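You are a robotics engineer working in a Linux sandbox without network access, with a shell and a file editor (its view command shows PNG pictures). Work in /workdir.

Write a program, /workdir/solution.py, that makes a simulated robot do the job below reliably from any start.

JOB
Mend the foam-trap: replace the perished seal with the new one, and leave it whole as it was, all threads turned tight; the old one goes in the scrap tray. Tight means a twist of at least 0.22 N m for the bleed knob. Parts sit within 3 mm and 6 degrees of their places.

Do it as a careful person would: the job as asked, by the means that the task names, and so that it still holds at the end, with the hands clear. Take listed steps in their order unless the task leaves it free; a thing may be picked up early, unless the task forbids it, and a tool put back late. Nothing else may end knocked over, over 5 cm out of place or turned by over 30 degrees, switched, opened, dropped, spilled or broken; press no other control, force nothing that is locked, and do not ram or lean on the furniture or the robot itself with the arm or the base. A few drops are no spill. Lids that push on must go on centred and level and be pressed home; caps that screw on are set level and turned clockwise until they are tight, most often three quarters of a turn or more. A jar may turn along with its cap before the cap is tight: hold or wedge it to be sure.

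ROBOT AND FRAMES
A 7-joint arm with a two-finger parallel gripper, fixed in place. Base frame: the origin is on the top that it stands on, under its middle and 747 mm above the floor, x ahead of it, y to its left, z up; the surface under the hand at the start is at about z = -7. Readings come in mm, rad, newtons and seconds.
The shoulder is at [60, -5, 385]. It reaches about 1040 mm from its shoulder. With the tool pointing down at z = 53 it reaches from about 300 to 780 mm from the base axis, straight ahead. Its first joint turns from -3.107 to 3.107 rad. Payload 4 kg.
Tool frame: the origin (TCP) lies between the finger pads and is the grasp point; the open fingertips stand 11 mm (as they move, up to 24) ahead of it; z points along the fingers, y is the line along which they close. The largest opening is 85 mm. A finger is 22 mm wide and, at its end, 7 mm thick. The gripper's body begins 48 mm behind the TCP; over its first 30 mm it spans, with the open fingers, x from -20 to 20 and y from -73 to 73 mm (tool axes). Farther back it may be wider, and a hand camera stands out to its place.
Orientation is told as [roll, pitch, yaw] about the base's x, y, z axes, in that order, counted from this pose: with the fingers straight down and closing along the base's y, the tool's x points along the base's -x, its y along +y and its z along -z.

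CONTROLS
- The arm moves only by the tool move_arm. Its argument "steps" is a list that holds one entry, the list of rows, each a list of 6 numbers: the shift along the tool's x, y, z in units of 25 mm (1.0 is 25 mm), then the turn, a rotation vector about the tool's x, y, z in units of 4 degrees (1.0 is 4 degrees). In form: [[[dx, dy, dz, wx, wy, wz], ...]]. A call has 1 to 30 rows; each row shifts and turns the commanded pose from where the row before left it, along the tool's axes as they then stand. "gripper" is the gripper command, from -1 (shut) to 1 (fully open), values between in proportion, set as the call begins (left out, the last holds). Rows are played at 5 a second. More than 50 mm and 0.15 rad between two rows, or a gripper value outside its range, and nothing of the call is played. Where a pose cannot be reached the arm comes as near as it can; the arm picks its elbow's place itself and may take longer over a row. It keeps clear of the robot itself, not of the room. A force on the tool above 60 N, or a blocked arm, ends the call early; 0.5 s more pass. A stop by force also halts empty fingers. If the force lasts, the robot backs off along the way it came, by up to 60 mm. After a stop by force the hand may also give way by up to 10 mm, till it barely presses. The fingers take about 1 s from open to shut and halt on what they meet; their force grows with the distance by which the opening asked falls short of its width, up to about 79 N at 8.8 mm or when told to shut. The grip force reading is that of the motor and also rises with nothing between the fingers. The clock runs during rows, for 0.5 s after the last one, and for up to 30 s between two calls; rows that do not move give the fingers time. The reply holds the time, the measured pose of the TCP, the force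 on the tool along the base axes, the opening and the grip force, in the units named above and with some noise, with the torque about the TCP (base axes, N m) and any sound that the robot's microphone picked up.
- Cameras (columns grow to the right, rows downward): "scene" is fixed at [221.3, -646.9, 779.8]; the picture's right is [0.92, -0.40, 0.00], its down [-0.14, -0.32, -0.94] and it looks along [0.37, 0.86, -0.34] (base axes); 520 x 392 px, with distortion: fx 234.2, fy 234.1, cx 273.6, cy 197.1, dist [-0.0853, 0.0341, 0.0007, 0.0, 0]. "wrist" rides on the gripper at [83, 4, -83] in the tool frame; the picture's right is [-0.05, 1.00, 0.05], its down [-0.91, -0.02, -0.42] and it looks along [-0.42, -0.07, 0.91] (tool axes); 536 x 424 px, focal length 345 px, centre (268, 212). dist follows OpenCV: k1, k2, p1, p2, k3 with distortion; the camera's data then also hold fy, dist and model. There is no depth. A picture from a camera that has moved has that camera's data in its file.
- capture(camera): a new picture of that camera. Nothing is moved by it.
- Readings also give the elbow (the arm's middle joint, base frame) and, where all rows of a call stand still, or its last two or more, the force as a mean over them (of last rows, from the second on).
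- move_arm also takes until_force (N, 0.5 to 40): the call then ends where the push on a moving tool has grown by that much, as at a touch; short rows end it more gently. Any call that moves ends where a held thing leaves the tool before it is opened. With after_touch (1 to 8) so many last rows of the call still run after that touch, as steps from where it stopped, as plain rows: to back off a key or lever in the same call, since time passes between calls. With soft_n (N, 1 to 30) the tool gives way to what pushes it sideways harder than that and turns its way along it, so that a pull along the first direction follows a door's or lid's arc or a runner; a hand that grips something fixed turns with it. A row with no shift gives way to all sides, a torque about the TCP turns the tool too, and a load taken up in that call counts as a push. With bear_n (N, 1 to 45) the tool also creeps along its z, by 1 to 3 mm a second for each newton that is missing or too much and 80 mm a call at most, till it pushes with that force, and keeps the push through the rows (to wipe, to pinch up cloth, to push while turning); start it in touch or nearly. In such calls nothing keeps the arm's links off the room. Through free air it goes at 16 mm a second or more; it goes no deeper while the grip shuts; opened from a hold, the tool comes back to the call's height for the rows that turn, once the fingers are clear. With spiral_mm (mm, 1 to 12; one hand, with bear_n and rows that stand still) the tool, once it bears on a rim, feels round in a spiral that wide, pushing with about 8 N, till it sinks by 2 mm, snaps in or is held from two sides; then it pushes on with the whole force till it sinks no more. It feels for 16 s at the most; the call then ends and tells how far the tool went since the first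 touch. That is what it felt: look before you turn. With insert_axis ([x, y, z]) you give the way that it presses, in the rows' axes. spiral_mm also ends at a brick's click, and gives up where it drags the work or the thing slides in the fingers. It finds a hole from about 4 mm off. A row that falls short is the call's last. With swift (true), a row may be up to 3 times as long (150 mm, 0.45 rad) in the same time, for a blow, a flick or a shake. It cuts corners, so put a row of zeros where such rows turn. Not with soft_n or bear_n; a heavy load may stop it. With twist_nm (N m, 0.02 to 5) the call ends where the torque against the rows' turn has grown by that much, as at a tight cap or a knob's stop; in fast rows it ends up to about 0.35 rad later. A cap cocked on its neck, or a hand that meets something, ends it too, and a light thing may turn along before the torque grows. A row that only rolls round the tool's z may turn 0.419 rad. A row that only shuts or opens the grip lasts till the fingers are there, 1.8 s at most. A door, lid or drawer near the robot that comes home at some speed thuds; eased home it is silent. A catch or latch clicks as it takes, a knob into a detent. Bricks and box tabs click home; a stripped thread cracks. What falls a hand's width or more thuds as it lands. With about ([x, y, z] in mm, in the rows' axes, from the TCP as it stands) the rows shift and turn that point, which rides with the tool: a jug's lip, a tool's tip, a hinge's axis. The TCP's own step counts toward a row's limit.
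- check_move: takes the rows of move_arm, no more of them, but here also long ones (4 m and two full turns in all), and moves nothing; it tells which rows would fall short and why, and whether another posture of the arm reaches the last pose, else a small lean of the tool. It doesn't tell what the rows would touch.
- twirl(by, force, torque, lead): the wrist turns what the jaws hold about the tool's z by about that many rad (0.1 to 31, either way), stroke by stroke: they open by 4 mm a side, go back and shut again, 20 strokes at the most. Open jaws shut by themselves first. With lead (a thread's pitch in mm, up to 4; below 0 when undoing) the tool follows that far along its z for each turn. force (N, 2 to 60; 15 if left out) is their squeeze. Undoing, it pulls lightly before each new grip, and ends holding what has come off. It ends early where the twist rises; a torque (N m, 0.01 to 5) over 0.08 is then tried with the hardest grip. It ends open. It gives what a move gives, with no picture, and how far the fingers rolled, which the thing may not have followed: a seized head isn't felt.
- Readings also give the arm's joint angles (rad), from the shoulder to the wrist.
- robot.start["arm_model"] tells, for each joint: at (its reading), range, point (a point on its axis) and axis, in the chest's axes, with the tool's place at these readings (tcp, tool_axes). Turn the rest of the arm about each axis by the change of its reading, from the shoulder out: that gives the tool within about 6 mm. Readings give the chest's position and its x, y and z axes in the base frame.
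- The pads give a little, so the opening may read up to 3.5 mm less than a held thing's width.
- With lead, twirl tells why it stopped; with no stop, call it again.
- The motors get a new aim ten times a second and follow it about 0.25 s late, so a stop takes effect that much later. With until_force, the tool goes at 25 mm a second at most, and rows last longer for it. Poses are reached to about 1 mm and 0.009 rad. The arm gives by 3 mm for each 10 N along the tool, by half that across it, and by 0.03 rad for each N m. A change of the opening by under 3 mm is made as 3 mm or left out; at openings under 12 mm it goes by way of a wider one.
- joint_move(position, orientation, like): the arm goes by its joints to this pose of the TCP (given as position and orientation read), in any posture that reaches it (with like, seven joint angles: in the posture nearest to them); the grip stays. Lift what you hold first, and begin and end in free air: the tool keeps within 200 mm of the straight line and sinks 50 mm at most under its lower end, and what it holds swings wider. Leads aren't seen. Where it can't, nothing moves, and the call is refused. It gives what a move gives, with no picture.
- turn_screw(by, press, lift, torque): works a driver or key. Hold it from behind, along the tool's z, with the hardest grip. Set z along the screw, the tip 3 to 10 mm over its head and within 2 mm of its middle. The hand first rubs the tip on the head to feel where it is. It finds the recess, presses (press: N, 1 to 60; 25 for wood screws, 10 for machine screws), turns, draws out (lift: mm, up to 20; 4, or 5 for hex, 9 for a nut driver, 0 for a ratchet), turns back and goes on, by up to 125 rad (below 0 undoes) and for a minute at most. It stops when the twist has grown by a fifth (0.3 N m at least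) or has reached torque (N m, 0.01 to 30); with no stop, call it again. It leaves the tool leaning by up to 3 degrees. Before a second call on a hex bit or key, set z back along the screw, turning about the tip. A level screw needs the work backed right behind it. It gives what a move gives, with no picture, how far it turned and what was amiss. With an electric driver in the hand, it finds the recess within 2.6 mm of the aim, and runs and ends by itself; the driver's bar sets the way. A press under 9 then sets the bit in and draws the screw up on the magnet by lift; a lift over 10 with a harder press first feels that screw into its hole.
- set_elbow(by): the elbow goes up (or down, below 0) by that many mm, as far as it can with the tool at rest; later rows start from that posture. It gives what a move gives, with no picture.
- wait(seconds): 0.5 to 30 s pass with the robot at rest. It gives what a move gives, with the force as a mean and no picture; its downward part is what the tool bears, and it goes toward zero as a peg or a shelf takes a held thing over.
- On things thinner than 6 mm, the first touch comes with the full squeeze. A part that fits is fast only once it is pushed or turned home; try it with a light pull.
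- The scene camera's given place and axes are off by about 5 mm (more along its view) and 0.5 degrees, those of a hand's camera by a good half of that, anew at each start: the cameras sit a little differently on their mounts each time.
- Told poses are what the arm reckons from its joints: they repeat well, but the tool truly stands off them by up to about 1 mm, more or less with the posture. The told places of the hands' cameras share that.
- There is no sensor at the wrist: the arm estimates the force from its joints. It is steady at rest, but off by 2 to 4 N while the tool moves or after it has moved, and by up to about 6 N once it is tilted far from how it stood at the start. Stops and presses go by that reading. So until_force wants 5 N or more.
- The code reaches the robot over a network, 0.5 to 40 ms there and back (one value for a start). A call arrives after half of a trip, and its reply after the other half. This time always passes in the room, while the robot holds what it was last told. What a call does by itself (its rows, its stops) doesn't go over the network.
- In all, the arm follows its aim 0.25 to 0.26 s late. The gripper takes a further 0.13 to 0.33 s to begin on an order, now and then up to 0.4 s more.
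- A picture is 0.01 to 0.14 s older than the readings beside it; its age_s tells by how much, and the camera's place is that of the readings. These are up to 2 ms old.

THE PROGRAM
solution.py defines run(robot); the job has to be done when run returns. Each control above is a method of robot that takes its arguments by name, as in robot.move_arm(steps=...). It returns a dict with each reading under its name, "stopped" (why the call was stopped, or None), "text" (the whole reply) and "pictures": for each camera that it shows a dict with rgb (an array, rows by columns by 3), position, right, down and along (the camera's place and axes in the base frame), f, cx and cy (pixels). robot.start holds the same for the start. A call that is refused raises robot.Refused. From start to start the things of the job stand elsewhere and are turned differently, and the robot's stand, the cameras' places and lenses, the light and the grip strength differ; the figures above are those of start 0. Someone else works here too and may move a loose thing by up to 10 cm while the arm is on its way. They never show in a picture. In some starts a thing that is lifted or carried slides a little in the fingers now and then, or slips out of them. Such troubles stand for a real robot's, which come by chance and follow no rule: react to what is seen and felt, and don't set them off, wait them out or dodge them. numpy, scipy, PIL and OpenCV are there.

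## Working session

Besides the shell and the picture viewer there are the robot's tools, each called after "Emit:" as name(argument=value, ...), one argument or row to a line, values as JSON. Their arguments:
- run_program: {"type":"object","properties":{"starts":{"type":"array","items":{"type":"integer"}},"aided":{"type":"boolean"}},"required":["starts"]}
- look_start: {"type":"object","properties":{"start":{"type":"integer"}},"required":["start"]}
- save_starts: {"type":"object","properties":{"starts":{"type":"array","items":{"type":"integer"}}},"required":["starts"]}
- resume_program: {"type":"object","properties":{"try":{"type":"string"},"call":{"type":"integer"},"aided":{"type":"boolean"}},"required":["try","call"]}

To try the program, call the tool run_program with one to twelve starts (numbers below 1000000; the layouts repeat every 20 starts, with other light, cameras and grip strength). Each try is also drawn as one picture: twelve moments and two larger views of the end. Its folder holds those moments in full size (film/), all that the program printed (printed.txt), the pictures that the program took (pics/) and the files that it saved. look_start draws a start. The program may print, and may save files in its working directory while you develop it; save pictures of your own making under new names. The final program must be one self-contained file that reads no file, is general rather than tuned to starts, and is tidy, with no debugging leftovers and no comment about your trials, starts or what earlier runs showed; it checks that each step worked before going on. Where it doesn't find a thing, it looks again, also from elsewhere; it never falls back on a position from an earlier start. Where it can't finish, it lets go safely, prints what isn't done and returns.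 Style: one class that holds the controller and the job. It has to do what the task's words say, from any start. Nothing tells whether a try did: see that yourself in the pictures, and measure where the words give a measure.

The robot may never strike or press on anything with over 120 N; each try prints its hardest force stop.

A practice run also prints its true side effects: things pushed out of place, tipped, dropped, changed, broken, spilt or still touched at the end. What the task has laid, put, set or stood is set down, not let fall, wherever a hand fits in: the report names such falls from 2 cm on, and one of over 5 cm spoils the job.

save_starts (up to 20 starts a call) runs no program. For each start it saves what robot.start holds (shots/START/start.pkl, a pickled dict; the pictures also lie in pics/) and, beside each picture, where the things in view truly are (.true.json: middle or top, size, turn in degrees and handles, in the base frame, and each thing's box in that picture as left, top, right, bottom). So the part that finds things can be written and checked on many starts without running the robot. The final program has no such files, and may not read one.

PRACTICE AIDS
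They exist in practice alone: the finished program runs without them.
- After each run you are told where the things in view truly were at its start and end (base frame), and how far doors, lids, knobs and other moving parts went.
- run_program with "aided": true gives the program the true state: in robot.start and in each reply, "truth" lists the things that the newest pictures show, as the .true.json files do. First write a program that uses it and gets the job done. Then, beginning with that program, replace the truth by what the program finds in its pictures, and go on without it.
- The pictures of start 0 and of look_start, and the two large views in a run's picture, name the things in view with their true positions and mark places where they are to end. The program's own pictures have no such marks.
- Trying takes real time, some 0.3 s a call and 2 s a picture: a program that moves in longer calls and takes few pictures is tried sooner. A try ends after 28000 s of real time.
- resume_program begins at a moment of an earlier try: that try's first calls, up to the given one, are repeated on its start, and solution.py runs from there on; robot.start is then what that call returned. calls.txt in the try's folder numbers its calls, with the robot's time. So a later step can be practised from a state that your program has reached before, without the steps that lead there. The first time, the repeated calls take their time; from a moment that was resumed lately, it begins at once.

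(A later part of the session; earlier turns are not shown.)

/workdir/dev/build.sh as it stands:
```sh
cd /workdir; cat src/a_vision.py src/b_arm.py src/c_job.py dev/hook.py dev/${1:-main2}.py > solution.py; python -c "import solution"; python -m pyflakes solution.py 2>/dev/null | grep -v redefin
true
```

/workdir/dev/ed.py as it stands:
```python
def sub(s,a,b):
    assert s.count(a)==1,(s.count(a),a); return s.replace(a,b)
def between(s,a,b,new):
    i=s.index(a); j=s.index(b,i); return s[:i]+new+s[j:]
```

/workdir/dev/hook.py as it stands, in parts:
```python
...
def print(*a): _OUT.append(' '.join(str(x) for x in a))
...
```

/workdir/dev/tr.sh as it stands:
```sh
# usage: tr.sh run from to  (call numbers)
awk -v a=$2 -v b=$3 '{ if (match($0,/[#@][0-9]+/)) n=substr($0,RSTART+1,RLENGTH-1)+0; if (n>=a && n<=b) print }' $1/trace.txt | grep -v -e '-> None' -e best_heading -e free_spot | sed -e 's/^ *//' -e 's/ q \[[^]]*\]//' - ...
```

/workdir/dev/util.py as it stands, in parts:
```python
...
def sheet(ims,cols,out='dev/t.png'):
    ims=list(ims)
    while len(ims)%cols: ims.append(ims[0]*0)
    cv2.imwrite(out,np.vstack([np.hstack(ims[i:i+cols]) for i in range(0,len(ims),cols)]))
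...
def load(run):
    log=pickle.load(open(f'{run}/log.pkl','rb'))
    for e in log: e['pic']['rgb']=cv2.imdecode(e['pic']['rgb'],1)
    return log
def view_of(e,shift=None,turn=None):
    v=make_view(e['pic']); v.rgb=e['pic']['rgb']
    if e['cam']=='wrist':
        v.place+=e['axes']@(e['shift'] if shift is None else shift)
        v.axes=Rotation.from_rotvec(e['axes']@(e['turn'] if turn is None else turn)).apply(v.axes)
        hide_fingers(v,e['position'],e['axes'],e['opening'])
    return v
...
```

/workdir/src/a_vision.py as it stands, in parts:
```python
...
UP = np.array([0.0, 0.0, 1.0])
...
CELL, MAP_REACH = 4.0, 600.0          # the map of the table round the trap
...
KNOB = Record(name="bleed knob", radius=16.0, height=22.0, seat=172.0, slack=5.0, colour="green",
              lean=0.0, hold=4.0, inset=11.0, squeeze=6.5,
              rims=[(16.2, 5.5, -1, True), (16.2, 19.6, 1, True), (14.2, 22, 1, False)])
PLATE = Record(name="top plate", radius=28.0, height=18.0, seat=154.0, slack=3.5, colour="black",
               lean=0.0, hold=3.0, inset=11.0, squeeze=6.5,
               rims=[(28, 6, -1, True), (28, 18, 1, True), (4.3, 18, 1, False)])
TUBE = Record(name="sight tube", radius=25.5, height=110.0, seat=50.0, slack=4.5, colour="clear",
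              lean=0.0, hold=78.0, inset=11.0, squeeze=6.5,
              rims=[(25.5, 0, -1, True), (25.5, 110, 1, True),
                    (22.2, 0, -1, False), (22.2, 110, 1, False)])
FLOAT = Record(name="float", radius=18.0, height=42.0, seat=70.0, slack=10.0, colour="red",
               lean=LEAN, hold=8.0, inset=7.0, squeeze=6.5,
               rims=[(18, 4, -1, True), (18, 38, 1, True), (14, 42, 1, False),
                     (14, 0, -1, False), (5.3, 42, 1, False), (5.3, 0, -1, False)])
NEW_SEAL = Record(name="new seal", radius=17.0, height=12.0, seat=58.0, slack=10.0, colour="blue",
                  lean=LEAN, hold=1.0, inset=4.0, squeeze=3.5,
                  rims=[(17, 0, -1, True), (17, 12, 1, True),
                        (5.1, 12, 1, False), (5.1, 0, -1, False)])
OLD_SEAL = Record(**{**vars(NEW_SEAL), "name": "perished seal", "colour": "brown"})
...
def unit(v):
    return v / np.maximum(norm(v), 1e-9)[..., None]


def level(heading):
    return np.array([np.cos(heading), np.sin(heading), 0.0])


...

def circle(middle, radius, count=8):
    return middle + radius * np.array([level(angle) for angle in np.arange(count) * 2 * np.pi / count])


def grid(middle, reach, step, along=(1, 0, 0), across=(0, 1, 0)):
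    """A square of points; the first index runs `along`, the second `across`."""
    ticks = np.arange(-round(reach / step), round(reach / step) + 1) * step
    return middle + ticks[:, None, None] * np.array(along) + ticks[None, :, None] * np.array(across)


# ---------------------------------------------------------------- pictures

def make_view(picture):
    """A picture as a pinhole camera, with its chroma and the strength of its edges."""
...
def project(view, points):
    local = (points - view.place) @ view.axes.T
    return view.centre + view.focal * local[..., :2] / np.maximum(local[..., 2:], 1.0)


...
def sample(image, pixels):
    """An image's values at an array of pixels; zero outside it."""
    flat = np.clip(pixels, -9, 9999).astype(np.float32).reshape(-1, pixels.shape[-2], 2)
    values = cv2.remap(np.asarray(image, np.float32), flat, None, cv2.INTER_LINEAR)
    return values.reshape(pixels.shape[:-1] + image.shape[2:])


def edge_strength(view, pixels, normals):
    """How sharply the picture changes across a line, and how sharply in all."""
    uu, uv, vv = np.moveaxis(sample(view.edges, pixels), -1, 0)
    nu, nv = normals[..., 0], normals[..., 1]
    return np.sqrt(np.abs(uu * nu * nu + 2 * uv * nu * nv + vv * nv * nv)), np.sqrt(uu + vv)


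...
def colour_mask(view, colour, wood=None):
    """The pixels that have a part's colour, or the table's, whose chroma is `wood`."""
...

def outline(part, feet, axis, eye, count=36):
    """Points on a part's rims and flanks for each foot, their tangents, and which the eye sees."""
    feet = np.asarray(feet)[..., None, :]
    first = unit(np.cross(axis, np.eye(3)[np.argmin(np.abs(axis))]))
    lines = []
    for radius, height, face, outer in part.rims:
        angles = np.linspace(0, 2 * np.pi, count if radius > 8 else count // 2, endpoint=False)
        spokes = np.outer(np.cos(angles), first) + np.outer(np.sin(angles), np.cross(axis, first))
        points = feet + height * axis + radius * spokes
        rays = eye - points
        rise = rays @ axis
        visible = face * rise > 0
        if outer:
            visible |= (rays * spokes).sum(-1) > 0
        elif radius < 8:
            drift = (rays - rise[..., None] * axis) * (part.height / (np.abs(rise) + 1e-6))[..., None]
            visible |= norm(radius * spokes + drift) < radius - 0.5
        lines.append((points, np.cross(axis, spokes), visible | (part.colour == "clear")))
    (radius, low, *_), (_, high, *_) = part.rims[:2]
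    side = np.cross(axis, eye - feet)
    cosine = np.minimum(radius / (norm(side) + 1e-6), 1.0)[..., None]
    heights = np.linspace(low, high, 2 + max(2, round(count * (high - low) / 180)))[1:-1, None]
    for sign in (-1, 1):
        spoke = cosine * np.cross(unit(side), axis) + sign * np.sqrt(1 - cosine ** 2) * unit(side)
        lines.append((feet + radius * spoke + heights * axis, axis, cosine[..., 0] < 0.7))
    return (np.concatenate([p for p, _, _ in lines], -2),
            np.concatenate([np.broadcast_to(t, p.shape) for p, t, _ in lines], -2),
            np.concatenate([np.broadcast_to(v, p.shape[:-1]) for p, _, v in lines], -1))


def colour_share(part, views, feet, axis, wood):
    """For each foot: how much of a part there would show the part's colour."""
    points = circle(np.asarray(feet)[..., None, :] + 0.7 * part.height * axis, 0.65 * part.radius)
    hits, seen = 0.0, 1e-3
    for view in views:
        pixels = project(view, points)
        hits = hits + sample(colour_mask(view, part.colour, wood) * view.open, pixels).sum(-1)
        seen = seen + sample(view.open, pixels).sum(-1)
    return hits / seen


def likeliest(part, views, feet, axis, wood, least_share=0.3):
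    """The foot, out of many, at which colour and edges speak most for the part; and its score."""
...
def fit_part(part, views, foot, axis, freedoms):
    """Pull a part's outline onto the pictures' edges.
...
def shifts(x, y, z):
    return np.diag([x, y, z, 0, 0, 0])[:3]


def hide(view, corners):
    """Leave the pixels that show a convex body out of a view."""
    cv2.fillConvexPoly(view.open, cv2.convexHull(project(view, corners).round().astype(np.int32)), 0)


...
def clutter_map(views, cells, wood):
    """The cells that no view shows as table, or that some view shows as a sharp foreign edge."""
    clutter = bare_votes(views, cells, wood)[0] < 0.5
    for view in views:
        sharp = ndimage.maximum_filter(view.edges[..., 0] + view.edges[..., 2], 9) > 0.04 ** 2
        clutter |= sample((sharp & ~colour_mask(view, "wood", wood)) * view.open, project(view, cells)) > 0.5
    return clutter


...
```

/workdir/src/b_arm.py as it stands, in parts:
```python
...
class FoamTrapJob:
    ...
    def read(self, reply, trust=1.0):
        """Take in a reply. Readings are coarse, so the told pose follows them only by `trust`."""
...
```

Emit:
run_program(
  starts=[35,40,43,47,49,51,53,54,56,57,58,61],
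  aided=true,
)

```text
start 35: the program ran to its end; ended at 779 s after 261 calls; force stops 0; side effects: none; picture: runs/018_start35/film.png
truly, at the start (base frame, mm): seal middle [425.0, 69.0, -1.0], turned 97.0 degrees; float middle [350.0, 210.0, 84.0], turned -4.0 degrees; sight tube middle [350.0, 210.0, 98.0], turned -4.0 degrees; top plate middle [350.0, 210.0, 156.0], turned -4.0 degrees; bleed knob middle [350.0, 210.0, 176.0], turned -4.0 degrees; perished seal middle [350.0, 210.0, 57.0], turned -4.0 degrees; scrap tray top [624.0, 61.0, -3.0], turned -36.0 degrees
truly, at the end (base frame, mm): seal middle [350.0, 211.0, 57.0], turned 122.0 degrees; float middle [349.0, 211.0, 84.0], turned -4.0 degrees; sight tube middle [349.0, 210.0, 98.0], turned -4.0 degrees; top plate middle [350.0, 211.0, 156.0], turned -4.0 degrees; bleed knob middle [350.0, 210.0, 176.0], turned -117.0 degrees; perished seal middle [622.0, 65.0, 3.0], turned -105.0 degrees; scrap tray top [624.0, 61.0, -3.0], turned -36.0 degrees; leaflet middle [154.0, 433.0, 125.0], turned 3.0 degrees
The foam-trap is mended.
END real 823 s, pics 48 trap [349.25 210.21  -7.  ] [ 4.84 -2.48 -5.57] [0.55 3.21 1.63]

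start 40: the program ran to its end; ended at 734 s after 231 calls; force stops 0; side effects: none; picture: runs/018_start40/film.png
truly, at the start (base frame, mm): seal middle [587.0, 12.0, -1.0], turned 163.0 degrees; float middle [415.0, 131.0, 84.0], turned 4.0 degrees; sight tube middle [415.0, 131.0, 98.0], turned 4.0 degrees; top plate middle [415.0, 131.0, 156.0], turned 4.0 degrees; bleed knob middle [415.0, 131.0, 176.0], turned 4.0 degrees; perished seal middle [415.0, 131.0, 57.0], turned 4.0 degrees; scrap tray top [594.0, 191.0, -3.0], turned 63.0 degrees; leaflet middle [140.0, 322.0, 125.0], turned 7.0 degrees
truly, at the end (base frame, mm): float middle [415.0, 132.0, 84.0], turned -98.0 degrees; sight tube middle [414.0, 131.0, 98.0], turned 4.0 degrees; top plate middle [415.0, 131.0, 156.0], turned 4.0 degrees; bleed knob middle [415.0, 131.0, 176.0], turned -105.0 degrees; perished seal middle [595.0, 193.0, 3.0], turned 3.0 degrees; scrap tray top [594.0, 191.0, -3.0], turned 63.0 degrees; scrap tray middle [594.0, 191.0, 5.0], turned 63.0 degrees; leaflet middle [140.0, 322.0, 125.0], turned 7.0 degrees
The foam-trap is mended.
END real 798 s, pics 46 trap [415.33 131.86  -7.19] [-2.91 -1.16 -0.6 ] [11.24  0.58 -0.44]

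start 43: the program ran to its end; ended at 710 s after 253 calls; force stops 0; side effects: none; picture: runs/018_start43/film.png
truly, at the start (base frame, mm): seal middle [546.0, 102.0, 3.0], turned -111.0 degrees; float middle [440.0, 267.0, 88.0], turned 12.0 degrees; sight tube middle [440.0, 267.0, 102.0], turned 12.0 degrees; top plate middle [440.0, 267.0, 160.0], turned 12.0 degrees; bleed knob middle [440.0, 267.0, 182.0], turned -144.0 degrees; scrap tray top [689.0, 307.0, 1.0], turned 171.0 degrees
truly, at the end (base frame, mm): float middle [440.0, 267.0, 88.0], turned 13.0 degrees; sight tube middle [440.0, 267.0, 102.0], turned 12.0 degrees; top plate middle [441.0, 268.0, 160.0], turned 11.0 degrees; bleed knob middle [440.0, 267.0, 180.0], turned -87.0 degrees; perished seal middle [689.0, 309.0, 7.0], turned 60.0 degrees; scrap tray top [689.0, 307.0, 1.0], turned 171.0 degrees
The foam-trap is mended.
END real 726 s, pics 47 trap [440.41 266.53  -2.87] [-0.52 -3.24  1.74] [0.39 4.25 2.7 ]

start 47: the program ran to its end; ended at 442 s after 133 calls; force stops 0; side effects: pressed on mending bench sign with the arm or base; picture: runs/018_start47/film.png
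truly, at the start (base frame, mm): seal middle [535.0, 301.0, -1.0], turned 42.0 degrees; float middle [399.0, 179.0, 84.0], turned 9.0 degrees; sight tube middle [399.0, 179.0, 98.0], turned 9.0 degrees; top plate middle [399.0, 179.0, 156.0], turned 9.0 degrees; bleed knob middle [399.0, 179.0, 176.0], turned 9.0 degrees; perished seal middle [399.0, 179.0, 57.0], turned 9.0 degrees; scrap tray top [642.0, 260.0, -3.0], turned -71.0 degrees; leaflet middle [9.0, 377.0, 126.0], turned -6.0 degrees
truly, at the end (base frame, mm): seal middle [535.0, 301.0, -1.0], turned 42.0 degrees; float middle [322.0, 635.0, 6.0], turned 99.0 degrees; sight tube middle [490.0, -12.0, 48.0], turned -20.0 degrees; top plate middle [359.0, 348.0, 2.0], turned 45.0 degrees; bleed knob middle [551.0, 89.0, 4.0], turned -105.0 degrees; perished seal middle [399.0, 179.0, 57.0], turned 9.0 degrees; scrap tray top [642.0, 260.0, -3.0], turned -71.0 degrees
The float: it left the fingers; trying again.
The float: the fingers missed it; trying again.
Stopped: the arm does not reach where it has to.
Not done: float taken off, perished seal put in the scrap tray, new seal fitted, float fitted, sight tube fitted, top plate fitted, bleed knob screwed tight
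END real 437 s, pics 33 trap [398.49 179.5   -7.28] [-1.84 -2.86  1.35] [-2.04 -6.17  0.9 ]

start 49: the program ran to its end; ended at 756 s after 251 calls; force stops 0; side effects: none; picture: runs/018_start49/film.png
truly, at the start (base frame, mm): seal middle [671.0, -25.0, -2.0], turned 150.0 degrees; float middle [442.0, 81.0, 83.0], turned -11.0 degrees; sight tube middle [442.0, 81.0, 97.0], turned -11.0 degrees; top plate middle [442.0, 81.0, 155.0], turned -11.0 degrees; bleed knob middle [442.0, 81.0, 174.0], turned -11.0 degrees; perished seal middle [442.0, 81.0, 56.0], turned -11.0 degrees; scrap tray top [633.0, 110.0, -4.0], turned 127.0 degrees; leaflet middle [205.0, 301.0, 124.0], turned -9.0 degrees
truly, at the end (base frame, mm): float middle [442.0, 82.0, 83.0], turned -10.0 degrees; sight tube middle [442.0, 81.0, 97.0], turned -11.0 degrees; top plate middle [442.0, 81.0, 155.0], turned -25.0 degrees; bleed knob middle [442.0, 81.0, 175.0], turned -119.0 degrees; perished seal middle [633.0, 112.0, 2.0], turned 3.0 degrees; scrap tray top [634.0, 110.0, -4.0], turned 127.0 degrees; scrap tray middle [634.0, 110.0, 4.0], turned 127.0 degrees; leaflet middle [205.0, 301.0, 124.0], turned -9.0 degrees
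The foam-trap is mended.
END real 865 s, pics 47 trap [441.5   81.03  -8.78] [ 2.49  1.07 -4.83] [ 5.69  3.04 -2.05]

start 51: the program ran to its end; ended at 529 s after 187 calls; force stops 0; side effects: none; picture: runs/018_start51/film.png
truly, at the start (base frame, mm): seal middle [566.0, 222.0, -2.0], turned -99.0 degrees; float middle [413.0, 346.0, 83.0], turned 12.0 degrees; sight tube middle [413.0, 346.0, 97.0], turned 12.0 degrees; top plate middle [413.0, 346.0, 155.0], turned 12.0 degrees; bleed knob middle [413.0, 346.0, 176.0], turned -164.0 degrees; perished seal middle [413.0, 346.0, 56.0], turned 12.0 degrees; scrap tray top [626.0, 398.0, -4.0], turned 6.0 degrees; leaflet middle [205.0, 484.0, 125.0], turned 18.0 degrees
truly, at the end (base frame, mm): seal middle [413.0, 346.0, 56.0], turned -20.0 degrees; float middle [412.0, 347.0, 83.0], turned -71.0 degrees; sight tube middle [627.0, 97.0, 18.0], turned 18.0 degrees; top plate middle [543.0, 106.0, 1.0], turned -20.0 degrees; bleed knob middle [453.0, 177.0, 3.0], turned -146.0 degrees; perished seal middle [624.0, 399.0, 2.0], turned -68.0 degrees; scrap tray top [627.0, 399.0, -4.0], turned 6.0 degrees; leaflet middle [205.0, 484.0, 125.0], turned 18.0 degrees
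The sight tube: it left the fingers; trying again.
Stopped: the sight tube is lost.
Not done: sight tube fitted, top plate fitted, bleed knob screwed tight
END real 553 s, pics 42 trap [412.47 346.12  -7.54] [ 0.64 -1.42 -0.26] [2.72 0.63 1.21]

start 53: the program ran to its end; ended at 717 s after 228 calls; force stops 0; side effects: none; picture: runs/018_start53/film.png
truly, at the start (base frame, mm): seal middle [494.0, 362.0, -3.0], turned -137.0 degrees; float middle [354.0, 291.0, 82.0], turned 10.0 degrees; sight tube middle [354.0, 291.0, 96.0], turned 10.0 degrees; top plate middle [354.0, 291.0, 154.0], turned 10.0 degrees; bleed knob middle [354.0, 291.0, 174.0], turned 142.0 degrees; scrap tray top [538.0, 204.0, -5.0], turned -164.0 degrees
truly, at the end (base frame, mm): float middle [353.0, 290.0, 82.0], turned 10.0 degrees; sight tube middle [354.0, 291.0, 96.0], turned 10.0 degrees; top plate middle [354.0, 291.0, 154.0], turned 11.0 degrees; bleed knob middle [354.0, 291.0, 174.0], turned -142.0 degrees; perished seal middle [540.0, 204.0, 1.0], turned 17.0 degrees; scrap tray top [539.0, 204.0, -5.0], turned -164.0 degrees; scrap tray middle [539.0, 204.0, 4.0], turned -164.0 degrees
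The foam-trap is mended.
END real 739 s, pics 46 trap [353.84 290.62  -9.09] [-1.85 -1.92  2.46] [ 0.44 -3.09  1.08]

start 54: the program ran to its end; ended at 699 s after 228 calls; force stops 0; side effects: none; picture: runs/018_start54/film.png
truly, at the start (base frame, mm): seal middle [594.0, 129.0, 3.0], turned 1.0 degrees; float middle [426.0, 190.0, 88.0], turned -8.0 degrees; sight tube middle [426.0, 190.0, 102.0], turned -8.0 degrees; top plate middle [426.0, 190.0, 160.0], turned -8.0 degrees; bleed knob middle [426.0, 190.0, 182.0], turned -9.0 degrees; perished seal middle [426.0, 190.0, 61.0], turned -8.0 degrees; scrap tray top [756.0, 115.0, 1.0], turned -13.0 degrees
truly, at the end (base frame, mm): float middle [425.0, 189.0, 88.0], turned -9.0 degrees; sight tube middle [427.0, 189.0, 102.0], turned -8.0 degrees; top plate middle [427.0, 190.0, 160.0], turned -7.0 degrees; bleed knob middle [426.0, 190.0, 180.0], turned -120.0 degrees; perished seal middle [753.0, 115.0, 7.0], turned 31.0 degrees; scrap tray top [757.0, 115.0, 1.0], turned -13.0 degrees
The foam-trap is mended.
END real 728 s, pics 46 trap [426.57 188.78  -2.97] [ 0.93  0.15 -5.9 ] [-0.46 -3.22 -1.52]

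start 56: the program ran to its end; ended at 881 s after 358 calls; force stops 0; side effects: none; picture: runs/018_start56/film.png
truly, at the start (base frame, mm): seal middle [623.0, 261.0, 5.0], turned -161.0 degrees; float middle [374.0, 166.0, 90.0], turned 13.0 degrees; sight tube middle [374.0, 166.0, 104.0], turned 13.0 degrees; top plate middle [374.0, 166.0, 162.0], turned 13.0 degrees; bleed knob middle [374.0, 166.0, 184.0], turned -136.0 degrees; perished seal middle [374.0, 166.0, 63.0], turned 13.0 degrees; scrap tray top [710.0, 167.0, 3.0], turned -2.0 degrees
truly, at the end (base frame, mm): seal middle [374.0, 166.0, 63.0], turned -172.0 degrees; float middle [374.0, 165.0, 90.0], turned -2.0 degrees; sight tube middle [375.0, 166.0, 104.0], turned 13.0 degrees; top plate middle [374.0, 167.0, 162.0], turned 14.0 degrees; bleed knob middle [374.0, 166.0, 182.0], turned -147.0 degrees; perished seal middle [713.0, 169.0, 9.0], turned 28.0 degrees; scrap tray top [711.0, 167.0, 3.0], turned -2.0 degrees
The foam-trap is mended.
END real 976 s, pics 48 trap [374.47 166.1   -1.15] [-0.56  0.73 -1.93] [-2.89  8.05  1.17]

start 57: the program ran to its end; ended at 790 s after 262 calls; force stops 0; side effects: none; picture: runs/018_start57/film.png
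truly, at the start (base frame, mm): seal middle [582.0, 299.0, -4.0], turned -172.0 degrees; float middle [429.0, 200.0, 81.0], turned 6.0 degrees; sight tube middle [429.0, 200.0, 95.0], turned 6.0 degrees; top plate middle [429.0, 200.0, 153.0], turned 6.0 degrees; bleed knob middle [429.0, 200.0, 173.0], turned 6.0 degrees; perished seal middle [429.0, 200.0, 54.0], turned 6.0 degrees; scrap tray top [701.0, 165.0, -6.0], turned -29.0 degrees; leaflet middle [44.0, 412.0, 123.0], turned -10.0 degrees
truly, at the end (base frame, mm): float middle [428.0, 200.0, 81.0], turned 133.0 degrees; sight tube middle [430.0, 199.0, 95.0], turned 6.0 degrees; top plate middle [429.0, 200.0, 153.0], turned -8.0 degrees; bleed knob middle [429.0, 200.0, 173.0], turned -113.0 degrees; perished seal middle [700.0, 165.0, 0.0], turned -167.0 degrees; scrap tray top [702.0, 165.0, -6.0], turned -29.0 degrees
The foam-trap is mended.
END real 828 s, pics 49 trap [427.89 198.96  -9.92] [ 0.28 -2.37 -2.79] [-1.54  7.43  5.31]

start 58: the program ran to its end; ended at 681 s after 227 calls; force stops 0; side effects: none; picture: runs/018_start58/film.png
truly, at the start (base frame, mm): seal middle [257.0, 453.0, -1.0], turned -63.0 degrees; float middle [270.0, 569.0, 84.0], turned -84.0 degrees; sight tube middle [270.0, 569.0, 98.0], turned -84.0 degrees; top plate middle [270.0, 569.0, 156.0], turned -84.0 degrees; bleed knob middle [270.0, 569.0, 178.0], turned -5.0 degrees; scrap tray top [290.0, 331.0, -3.0], turned 10.0 degrees; line powder tin middle [692.0, 178.0, 59.0], turned -96.0 degrees
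truly, at the end (base frame, mm): seal middle [270.0, 569.0, 57.0], turned -46.0 degrees; float middle [270.0, 568.0, 84.0], turned -142.0 degrees; sight tube middle [269.0, 569.0, 98.0], turned -84.0 degrees; top plate middle [269.0, 569.0, 156.0], turned -84.0 degrees; bleed knob middle [270.0, 569.0, 176.0], turned 163.0 degrees; perished seal middle [290.0, 332.0, 3.0], turned -98.0 degrees; scrap tray top [290.0, 331.0, -3.0], turned 10.0 degrees; scrap tray middle [290.0, 331.0, 6.0], turned 10.0 degrees
The foam-trap is mended.
END real 723 s, pics 46 trap [269.62 568.93  -6.6 ] [ 2.63 -2.47 -4.44] [-0.7  -6.82  1.76]

start 61: the program ran to its end; ended at 725 s after 246 calls; force stops 0; side effects: none; picture: runs/018_start61/film.png
truly, at the start (base frame, mm): seal middle [390.0, 554.0, 2.0], turned -82.0 degrees; float middle [297.0, 369.0, 87.0], turned 39.0 degrees; sight tube middle [297.0, 369.0, 101.0], turned 39.0 degrees; top plate middle [297.0, 369.0, 159.0], turned 39.0 degrees; bleed knob middle [297.0, 369.0, 180.0], turned 90.0 degrees; perished seal middle [297.0, 369.0, 60.0], turned 39.0 degrees; scrap tray top [535.0, 475.0, 0.0], turned 9.0 degrees; leaflet middle [2.0, 399.0, 129.0], turned 40.0 degrees
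truly, at the end (base frame, mm): seal middle [297.0, 368.0, 60.0], turned -38.0 degrees; float middle [298.0, 370.0, 87.0], turned 39.0 degrees; sight tube middle [296.0, 369.0, 101.0], turned 39.0 degrees; top plate middle [297.0, 369.0, 159.0], turned 40.0 degrees; bleed knob middle [297.0, 369.0, 179.0], turned -33.0 degrees; perished seal middle [535.0, 475.0, 6.0], turned -133.0 degrees; scrap tray top [535.0, 475.0, 0.0], turned 9.0 degrees; leaflet middle [2.0, 399.0, 129.0], turned 40.0 degrees
The foam-trap is mended.
END real 740 s, pics 48 trap [296.86 369.38  -4.18] [ 0.95 -1.42 -0.41] [-2.37 -1.22 -0.1 ]
```

```bash
cd /workdir; python dev/sum.py 018; sh dev/tr.sh runs/018_start47 88 98 | cut -c1-190; sh dev/tr.sh runs/018_start51 163 170 | cut -c1-190
```

```text
018_start35 seal:2 float:1 <168 tube err[ 0.2 -0.3  1.8] lean0.1 tilt0> tube:1 plate:1 knob:6
018_start40 seal:1 float:1 tube:1 plate:1 knob:1
018_start43 <52 knob err[-1.  -2.6 -1.6] lean0.9 tilt1> seal:1 float:1 tube:1 plate:1 knob:5
018_start47 <52 knob err[-2.2  0.3 -0.9] lean1.2 tilt0> HEARD94:'thud, thud'} STOP94: stopped in row 6: the held thing left the tool; the commanded pose is 
  !!94 The float: it left the fingers; trying again. [103 float 0.21] [103 float 0.25] [113 float 0.30] [113 float 0.28] SEARCH113 
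  !!119 The float: the fingers missed it; trying again. [127 float 0.37] SEARCH127 STOP129: stopped in row 13: the arm was blocked (hand on something outside); t STOP132: stopped in row 13: the arm was blocked (hand on something outside); t 
  !!132 Stopped: the arm does not reach where it has to.
018_start49 seal:1 [153 float 0.32] float:1 tube:1 plate:1 knob:5
018_start51 seal:1 float:1 STOP168: stopped in row 5: the held thing left the tool; the commanded pose is 
  !!168 The sight tube: it left the fingers; trying again. [176 tube 0.26] [176 tube 0.25] [186 tube 0.22] [186 tube 0.21] 
  !!186 Stopped: the sight tube is lost.
018_start53 seal:1 float:1 tube:1 plate:1 knob:1
018_start54 <52 knob err[-1.9 -1.3 -1.3] lean1.0 tilt0> seal:1 float:1 tube:1 plate:1 knob:1
018_start56 [40 knob 0.36] [50 knob 0.24] <50 knob err[-3.1 -1.1 -2.2] lean-0.4 tilt0> seal:4 [162 float 0.32] float:1 tube:1 plate:1 <213 knob err[-2.2 -1.6 -1.5] lean-0.5 tilt0> [258 knob 0.32] SLID258[-0.2  0.5 -5. ] <258 knob err[-2.5 -0.9 -1.3] lean-0.8 tilt0> knob:21
018_start57 <52 knob err[-2.8 -0.5 -2. ] lean1.0 tilt1> seal:1 float:1 tube:1 plate:1 knob:5
018_start58 seal:1 float:1 tube:1 plate:1 knob:1
018_start61 seal:6 float:1 tube:1 plate:1 knob:1
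#88 345.6 [488.2,-10.4,227.4] F [0.3,0.6,-1.3] w 58.9 0.1 
#89 350.3 [402.5,187.9,227.5] F [0.0,-1.3,-2.8] w 58.9 0.1 
#90 356.3 [402.5,187.4,95.3] F [-0.5,-0.7,-2.2] w 58.9 0.2 
#91 358.2 [402.6,187.5,95.3] F [-0.5,-0.6,-2.0] w 35.1 54.5 
@ HELD {part=float foot=[-8.25 0. 33.3 ] axis=[ 0.47 0. -0.88]} lean 28.1 base [398.89 179.9 62.06] TRUE [399. 179. 63.] tilt 0 TOOL [ 2.79 -0.43 14.32]
#92 361.5 [402.1,187.8,230.5] F [0.8,1.8,-2.1] w 35.1 54.5 
#93 362.6 [410.2,215.6,221.3] F [0.8,-1.2,-1.9] w 35.1 54.0 
#94 364.2 [451.1,356.5,102.8] F [-0.8,1.3,-3.3] w 29.6 0.3 STOP row 6: the held thing left the tool; the commanded pose is now the measured one EX {'heard': 'thud,thud'}
The float: it left the fingers; trying again.
#95 365.3 [451.0,356.2,102.7] F [-2.1,1.8,-3.2] w 57.7 0.0 
#96 367.0 [451.1,356.7,320.5] F [-0.8,-0.1,-2.3] w 57.7 0.0 
#97 373.6 [423.3,378.2,389.8] F [0.6,0.1,0.0] w 57.7 0.2 
#98 375.0 [418.2,381.4,400.1] F [-0.6,0.8,-2.0] w 57.7 0.0 
@163 likeliest (sight tube,0.30) -> ([652.58 145.63 -7.54],0.27) TRUE [652. 145. -8.] tilt 0
@163 fit_part (sight tube) -> {foot=[652.2 145.61 -7.38] match=0.67} TRUE [652. 145. -8.] tilt 0
@163 spot (sight tube,120) -> True TRUE [652. 145. -8.] tilt 0
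#164 475.2 [652.2,146.0,133.6] F [0.7,-0.3,1.2] w 73.6 0.1 
#165 477.5 [652.0,146.0,91.1] F [-0.7,-1.0,1.5] w 73.6 0.0 
#166 479.5 [652.0,145.9,91.2] F [-0.7,-1.1,1.7] w 50.6 39.5 
@ HELD {part=sight tube foot=[ 0.04 0. 98.78] axis=[-0. 0. -1.]} lean -0.0 base [652.08 145.72 -7.58] TRUE [652. 145. -8.] tilt 0 TOOL [-0.21 0.79 44.2 ]
#167 480.4 [651.9,145.9,121.0] F [0.0,0.0,0.0] w 50.6 38.9 
#168 481.9 [542.6,235.8,207.4] F [-0.5,0.3,0.2] w 43.5 0.1 STOP row 5: the held thing left the tool; the commanded pose is now the measured one 
The sight tube: it left the fingers; trying again.
#169 483.2 [542.6,235.8,207.4] F [-0.8,-0.5,-0.1] w 73.6 0.1 
#170 484.3 [542.3,235.9,320.0] F [-1.3,-0.6,0.7] w 73.3 0.0 
```

```bash
cd /workdir && cat > dev/show.py <<'E'
from util import *
ims=[]
for a in sys.argv[2:]:
    run,ns=a.split(':'); log=load('runs/'+run)
    for n in ns.split(','):
        e=min(log,key=lambda e:abs(e['n']-int(n))); im=cv2.resize(e['pic']['rgb'][...,::-1],(536,424)).copy(); cv2.putText(im,'%s %d'%(run,e['n']),(3,14),0,0.5,(255,255,255),1); ims.append(im)
sheet(ims,int(sys.argv[1]))
E
python dev/show.py 3 018_start51:172,174,176 018_start47:99,101,116
```

```text
(no output)
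```

View /workdir/dev/t.png

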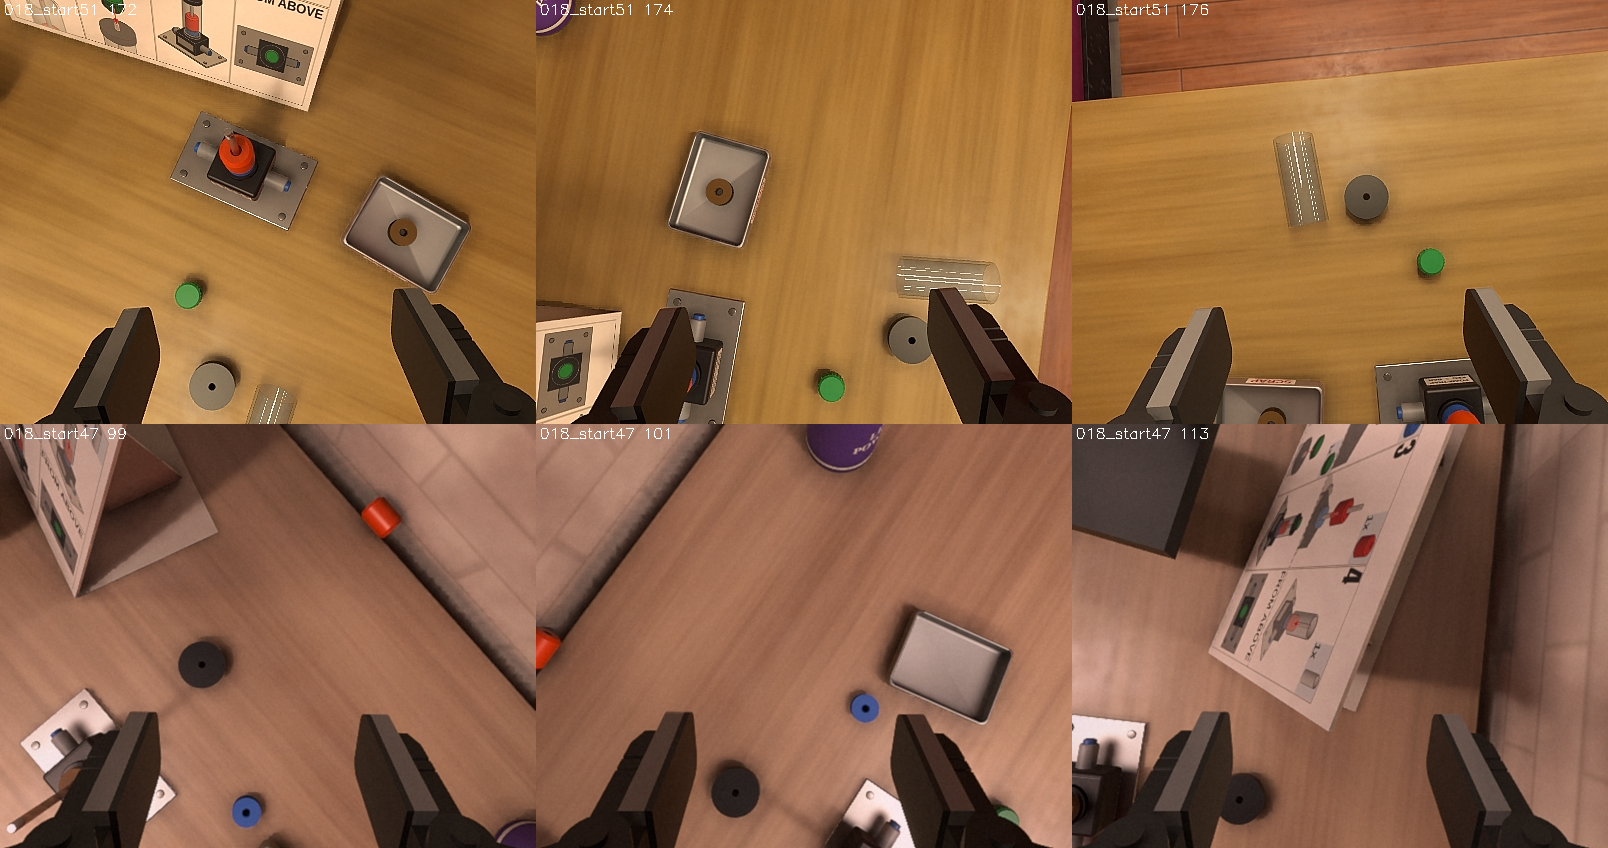

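```bash
cd /workdir && cp -r src dev/src_v18 && cat > /tmp/e.py <<'E'
import sys; sys.path.insert(0,'dev')
from ed import *
s=open('src/a_vision.py').read()
s=between(s,"def circle(","def grid(",'''def circle(middle, radius, count=8, axis=UP):
    first = unit(np.cross(axis, np.eye(3)[np.argmin(np.abs(axis))]))
    angles = np.arange(count) * 2 * np.pi / count
    return middle + radius * (np.outer(np.cos(angles), first) + np.outer(np.sin(angles), np.cross(axis, first)))


''')
s=sub(s,"""    first = unit(np.cross(axis, np.eye(3)[np.argmin(np.abs(axis))]))
    lines = []""","    lines = []")
s=between(s,"        angles = np.linspace(0, 2 * np.pi, count if","        points = feet + height","        spokes = circle(0, 1, count if radius > 8 else count // 2, axis)\n")
s=sub(s,"0.7 * part.height * axis, 0.65 * part.radius)","0.7 * part.height * axis, 0.65 * part.radius, 8, axis)")
s=sub(s,'''

# ---------------------------------------------------------------- pictures''','''

def resting_axes(part):
    """The ways in which a part can come to rest; those that are alike at both ends have half as many."""
    count = max(12, round(part.height / 3))
    axes = [UP] + [level(angle) for angle in np.arange(count) * np.pi / count]
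    return axes + [-axis for axis in axes if part in (KNOB, PLATE)]


def stance(part, axis):
    """The way from a resting part's place, on the table under its middle, to its foot."""
    return (part.height / 2 if abs(axis[2]) > 0.5 else part.radius) * UP - part.height / 2 * axis


# ---------------------------------------------------------------- pictures''')
s=sub(s,"def hide(view, corners):",'''def find_part(part, views, places, axes, wood, least_share, height_doubt):
    """The place and axis, out of many, with which a resting part fits the pictures best."""
    guesses = [(*likeliest(part, views, places + stance(part, axis), axis, wood, least_share), axis)
               for axis in axes]
    freedoms = [*shifts(4, 4, height_doubt), [0, 0, 0, 0, 0, 0.15]]
    finds = []
    for foot, score, axis in sorted(guesses, key=lambda guess: -guess[1])[:6]:
        fit = fit_part(part, views, foot, axis, freedoms)
        score = likeliest(part, views, fit.foot, fit.axis, wood, least_share)[1]
        finds.append(Record(part=part, place=fit.foot - stance(part, fit.axis), axis=fit.axis,
                            match=fit.match, score=score))
    return max(finds, key=lambda find: find.match + find.score)


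def stands_out(part, views, places, wood):
    """Which places show the part's colour, and sharp edges in every view that they lie in."""
    plain = colour_share(part, views, places, UP, wood) < 0.3 if part is not TUBE else False
    for view in views:
        pixels = project(view, places + part.radius * UP)
        plain = plain | (sample(~sharp_mask(view, round(1.5 * part.radius), 0.02) * view.open, pixels) > 0.5)
    return ~plain


def sharp_mask(view, spread, strength):
    return ndimage.maximum_filter(view.edges[..., 0] + view.edges[..., 2], spread) > strength ** 2


def hide(view, corners):''')
open('src/a_vision.py','w').write(s)
E
python /tmp/e.py; cat > /tmp/t.py <<'E'
import sys; sys.path.insert(0,'dev')
from util import *
ims=[]
for run,ns in (('018_start51',(174,176)),('018_start47',(103,)),('013_start22',(108,))):
    for e in load('runs/'+run):
        if e['n'] in ns:
            v=view_of(e); w=e['wood']; d=(v.chroma@w/(w@w)).astype(np.float32)
            loc=cv2.medianBlur(np.clip(d*128,0,255).astype(np.uint8),101)/128
            ims.append(cv2.resize(np.vstack([v.rgb[...,::-1],np.dstack([np.clip((d/np.maximum(loc,.3)-0.5)*400,0,255)]*3),np.dstack([np.clip(np.sqrt(v.edges[...,0]+v.edges[...,2])*255/0.04,0,255)]*3)]).astype(np.uint8),(400,950),interpolation=cv2.INTER_AREA))
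sheet(ims,4)
E
python /tmp/t.py
```

```text
(no output)
```

View /workdir/dev/t.png

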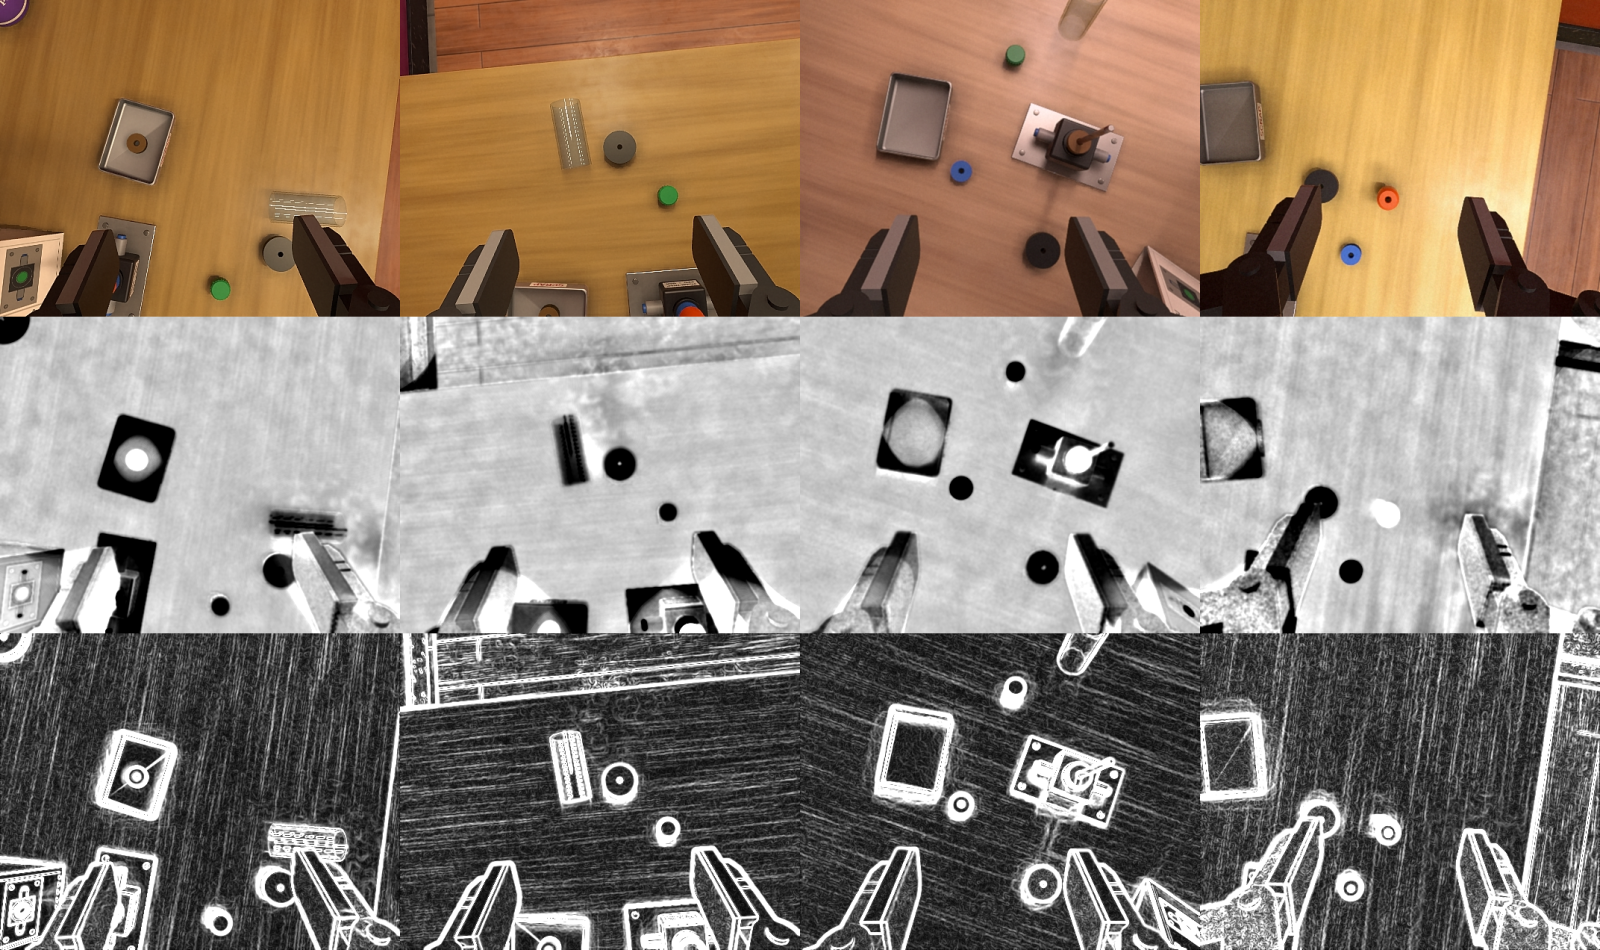

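```bash
cd /workdir && python - <<'E'
import sys; sys.path.insert(0,'dev')
from ed import *
s=open('src/a_vision.py').read()
s=between(s,"def stands_out(","def hide(",'''def stands_out(part, views, places, wood):
    """Which places show the part's colour, and sharp edges in every view that they lie in."""
    plain = colour_share(part, views, places + (part.radius - 0.7 * part.height) * UP, UP, wood) < 0.3
    for view in views:
        smooth = ~sharp_mask(view, round(1.5 * part.radius))
        plain |= sample(smooth * view.open, project(view, places + part.radius * UP)) > 0.5
    return ~plain


''')
s=sub(s,"def outline(",'''def sharp_mask(view, spread):
    """The pixels near an edge that is sharper than the table's grain."""
    return ndimage.maximum_filter(view.edges[..., 0] + view.edges[..., 2], spread) > 0.04 ** 2


def outline(''')
s=between(s,"        sharp = ndimage.maximum_filter(view.edges","    return clutter\n",'''        foreign = sharp_mask(view, 9) & ~colour_mask(view, "wood", wood)
        clutter |= sample(foreign * view.open, project(view, cells)) > 0.5
''')
s=between(s,"    flat = np.clip(pixels","def edge_strength",'''    count = pixels.size // 2
    rows = np.resize(np.clip(pixels, -9, 9999).astype(np.float32), (count // 500 + 1, 500, 2))
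    values = cv2.remap(np.asarray(image, np.float32), rows, None, cv2.INTER_LINEAR)
    return values.reshape(-1, *image.shape[2:])[:count].reshape(pixels.shape[:-1] + image.shape[2:])


''')
open('src/a_vision.py','w').write(s)
E
cat > dev/t12.py <<'E'
from util import *
for a in sys.argv[1:]:
    run,n0,names=a.split(':'); es=[e for e in load('runs/'+run) if e['n']>=int(n0)][:3]; views=[view_of(e) for e in es]; e=es[-1]
    sn=pickle.load(open(f'runs/{run}/snap.pkl','rb')); room=pickle.loads(sn[min(sn)])['room'].astype(float)
    near=ndimage.maximum_filter(room,13)
    for c in names:
        part={'k':KNOB,'p':PLATE,'t':TUBE,'f':FLOAT,'n':NEW_SEAL,'o':OLD_SEAL}[c]; t0=time.time()
        pl=grid(e['trap'],500,3).reshape(-1,3); pl=pl[sample(near,((pl-e['trap'])[...,1::-1]+MAP_REACH)/CELL)>0]
        pl=pl[stands_out(part,views,pl,e['wood'])]
        f=find_part(part,views,pl,resting_axes(part),e['wood'],0.3,2)
        t=e['truth'][part.name.replace('new ','')]
        print(run,part.name,len(pl),'%.0fs'%(time.time()-t0),f.place,f.axis,'m%.2f s%.2f'%(f.match,f.score),'TRUE',t['centre'],t['tilt'])
E
python dev/t12.py 018_start51:172:tkpo 018_start47:99:ftkpn 015_start22:263:ko
```

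```text
018_start51 sight tube 22526 51s [395.8  369.91  -5.7 ] [-0.22  0.98  0.  ] m0.47 s0.32 TRUE [627.0, 97.0, 18.0] 90
018_start51 bleed knob 145 0s [452.44 176.8   -3.75] [ 0.  0. -1.] m0.71 s0.58 TRUE [453.0, 177.0, 3.0] 0
018_start51 top plate 8757 8s [541.83 106.04  -4.64] [0. 0. 1.] m0.90 s0.56 TRUE [543.0, 106.0, 1.0] 0
018_start51 perished seal 19664 11s [385.37 581.65  -7.57] [0.95 0.33 0.  ] m0.86 s0.49 TRUE [624.0, 399.0, 2.0] 0
018_start47 float 324 1s [321.17 632.04  -6.53] [0.98 0.21 0.  ] m0.49 s0.28 TRUE [322.0, 635.0, 6.0] 90
018_start47 sight tube 25068 55s [516.5  -40.84  -7.07] [-1.    0.08  0.  ] m0.77 s0.47 TRUE [490.0, -12.0, 48.0] 0
018_start47 bleed knob 112 0s [550.09  88.42  -7.21] [0. 0. 1.] m0.76 s0.48 TRUE [551.0, 89.0, 4.0] 0
018_start47 top plate 6436 6s [358.83 348.08  -6.6 ] [0. 0. 1.] m0.75 s0.57 TRUE [359.0, 348.0, 2.0] 0
018_start47 new seal 132 0s [534.24 301.59  -6.04] [0. 0. 1.] m0.66 s0.59 TRUE [535.0, 301.0, -1.0] 0
015_start22 bleed knob 121 0s [568.7  408.78 -10.41] [ 0.  0. -1.] m0.47 s0.26 TRUE [563.0, 402.0, 6.0] 88
015_start22 perished seal 13575 7s [645.91 443.14 -12.65] [0. 0. 1.] m0.77 s0.49 TRUE [640.0, 441.0, 0.0] 0
```

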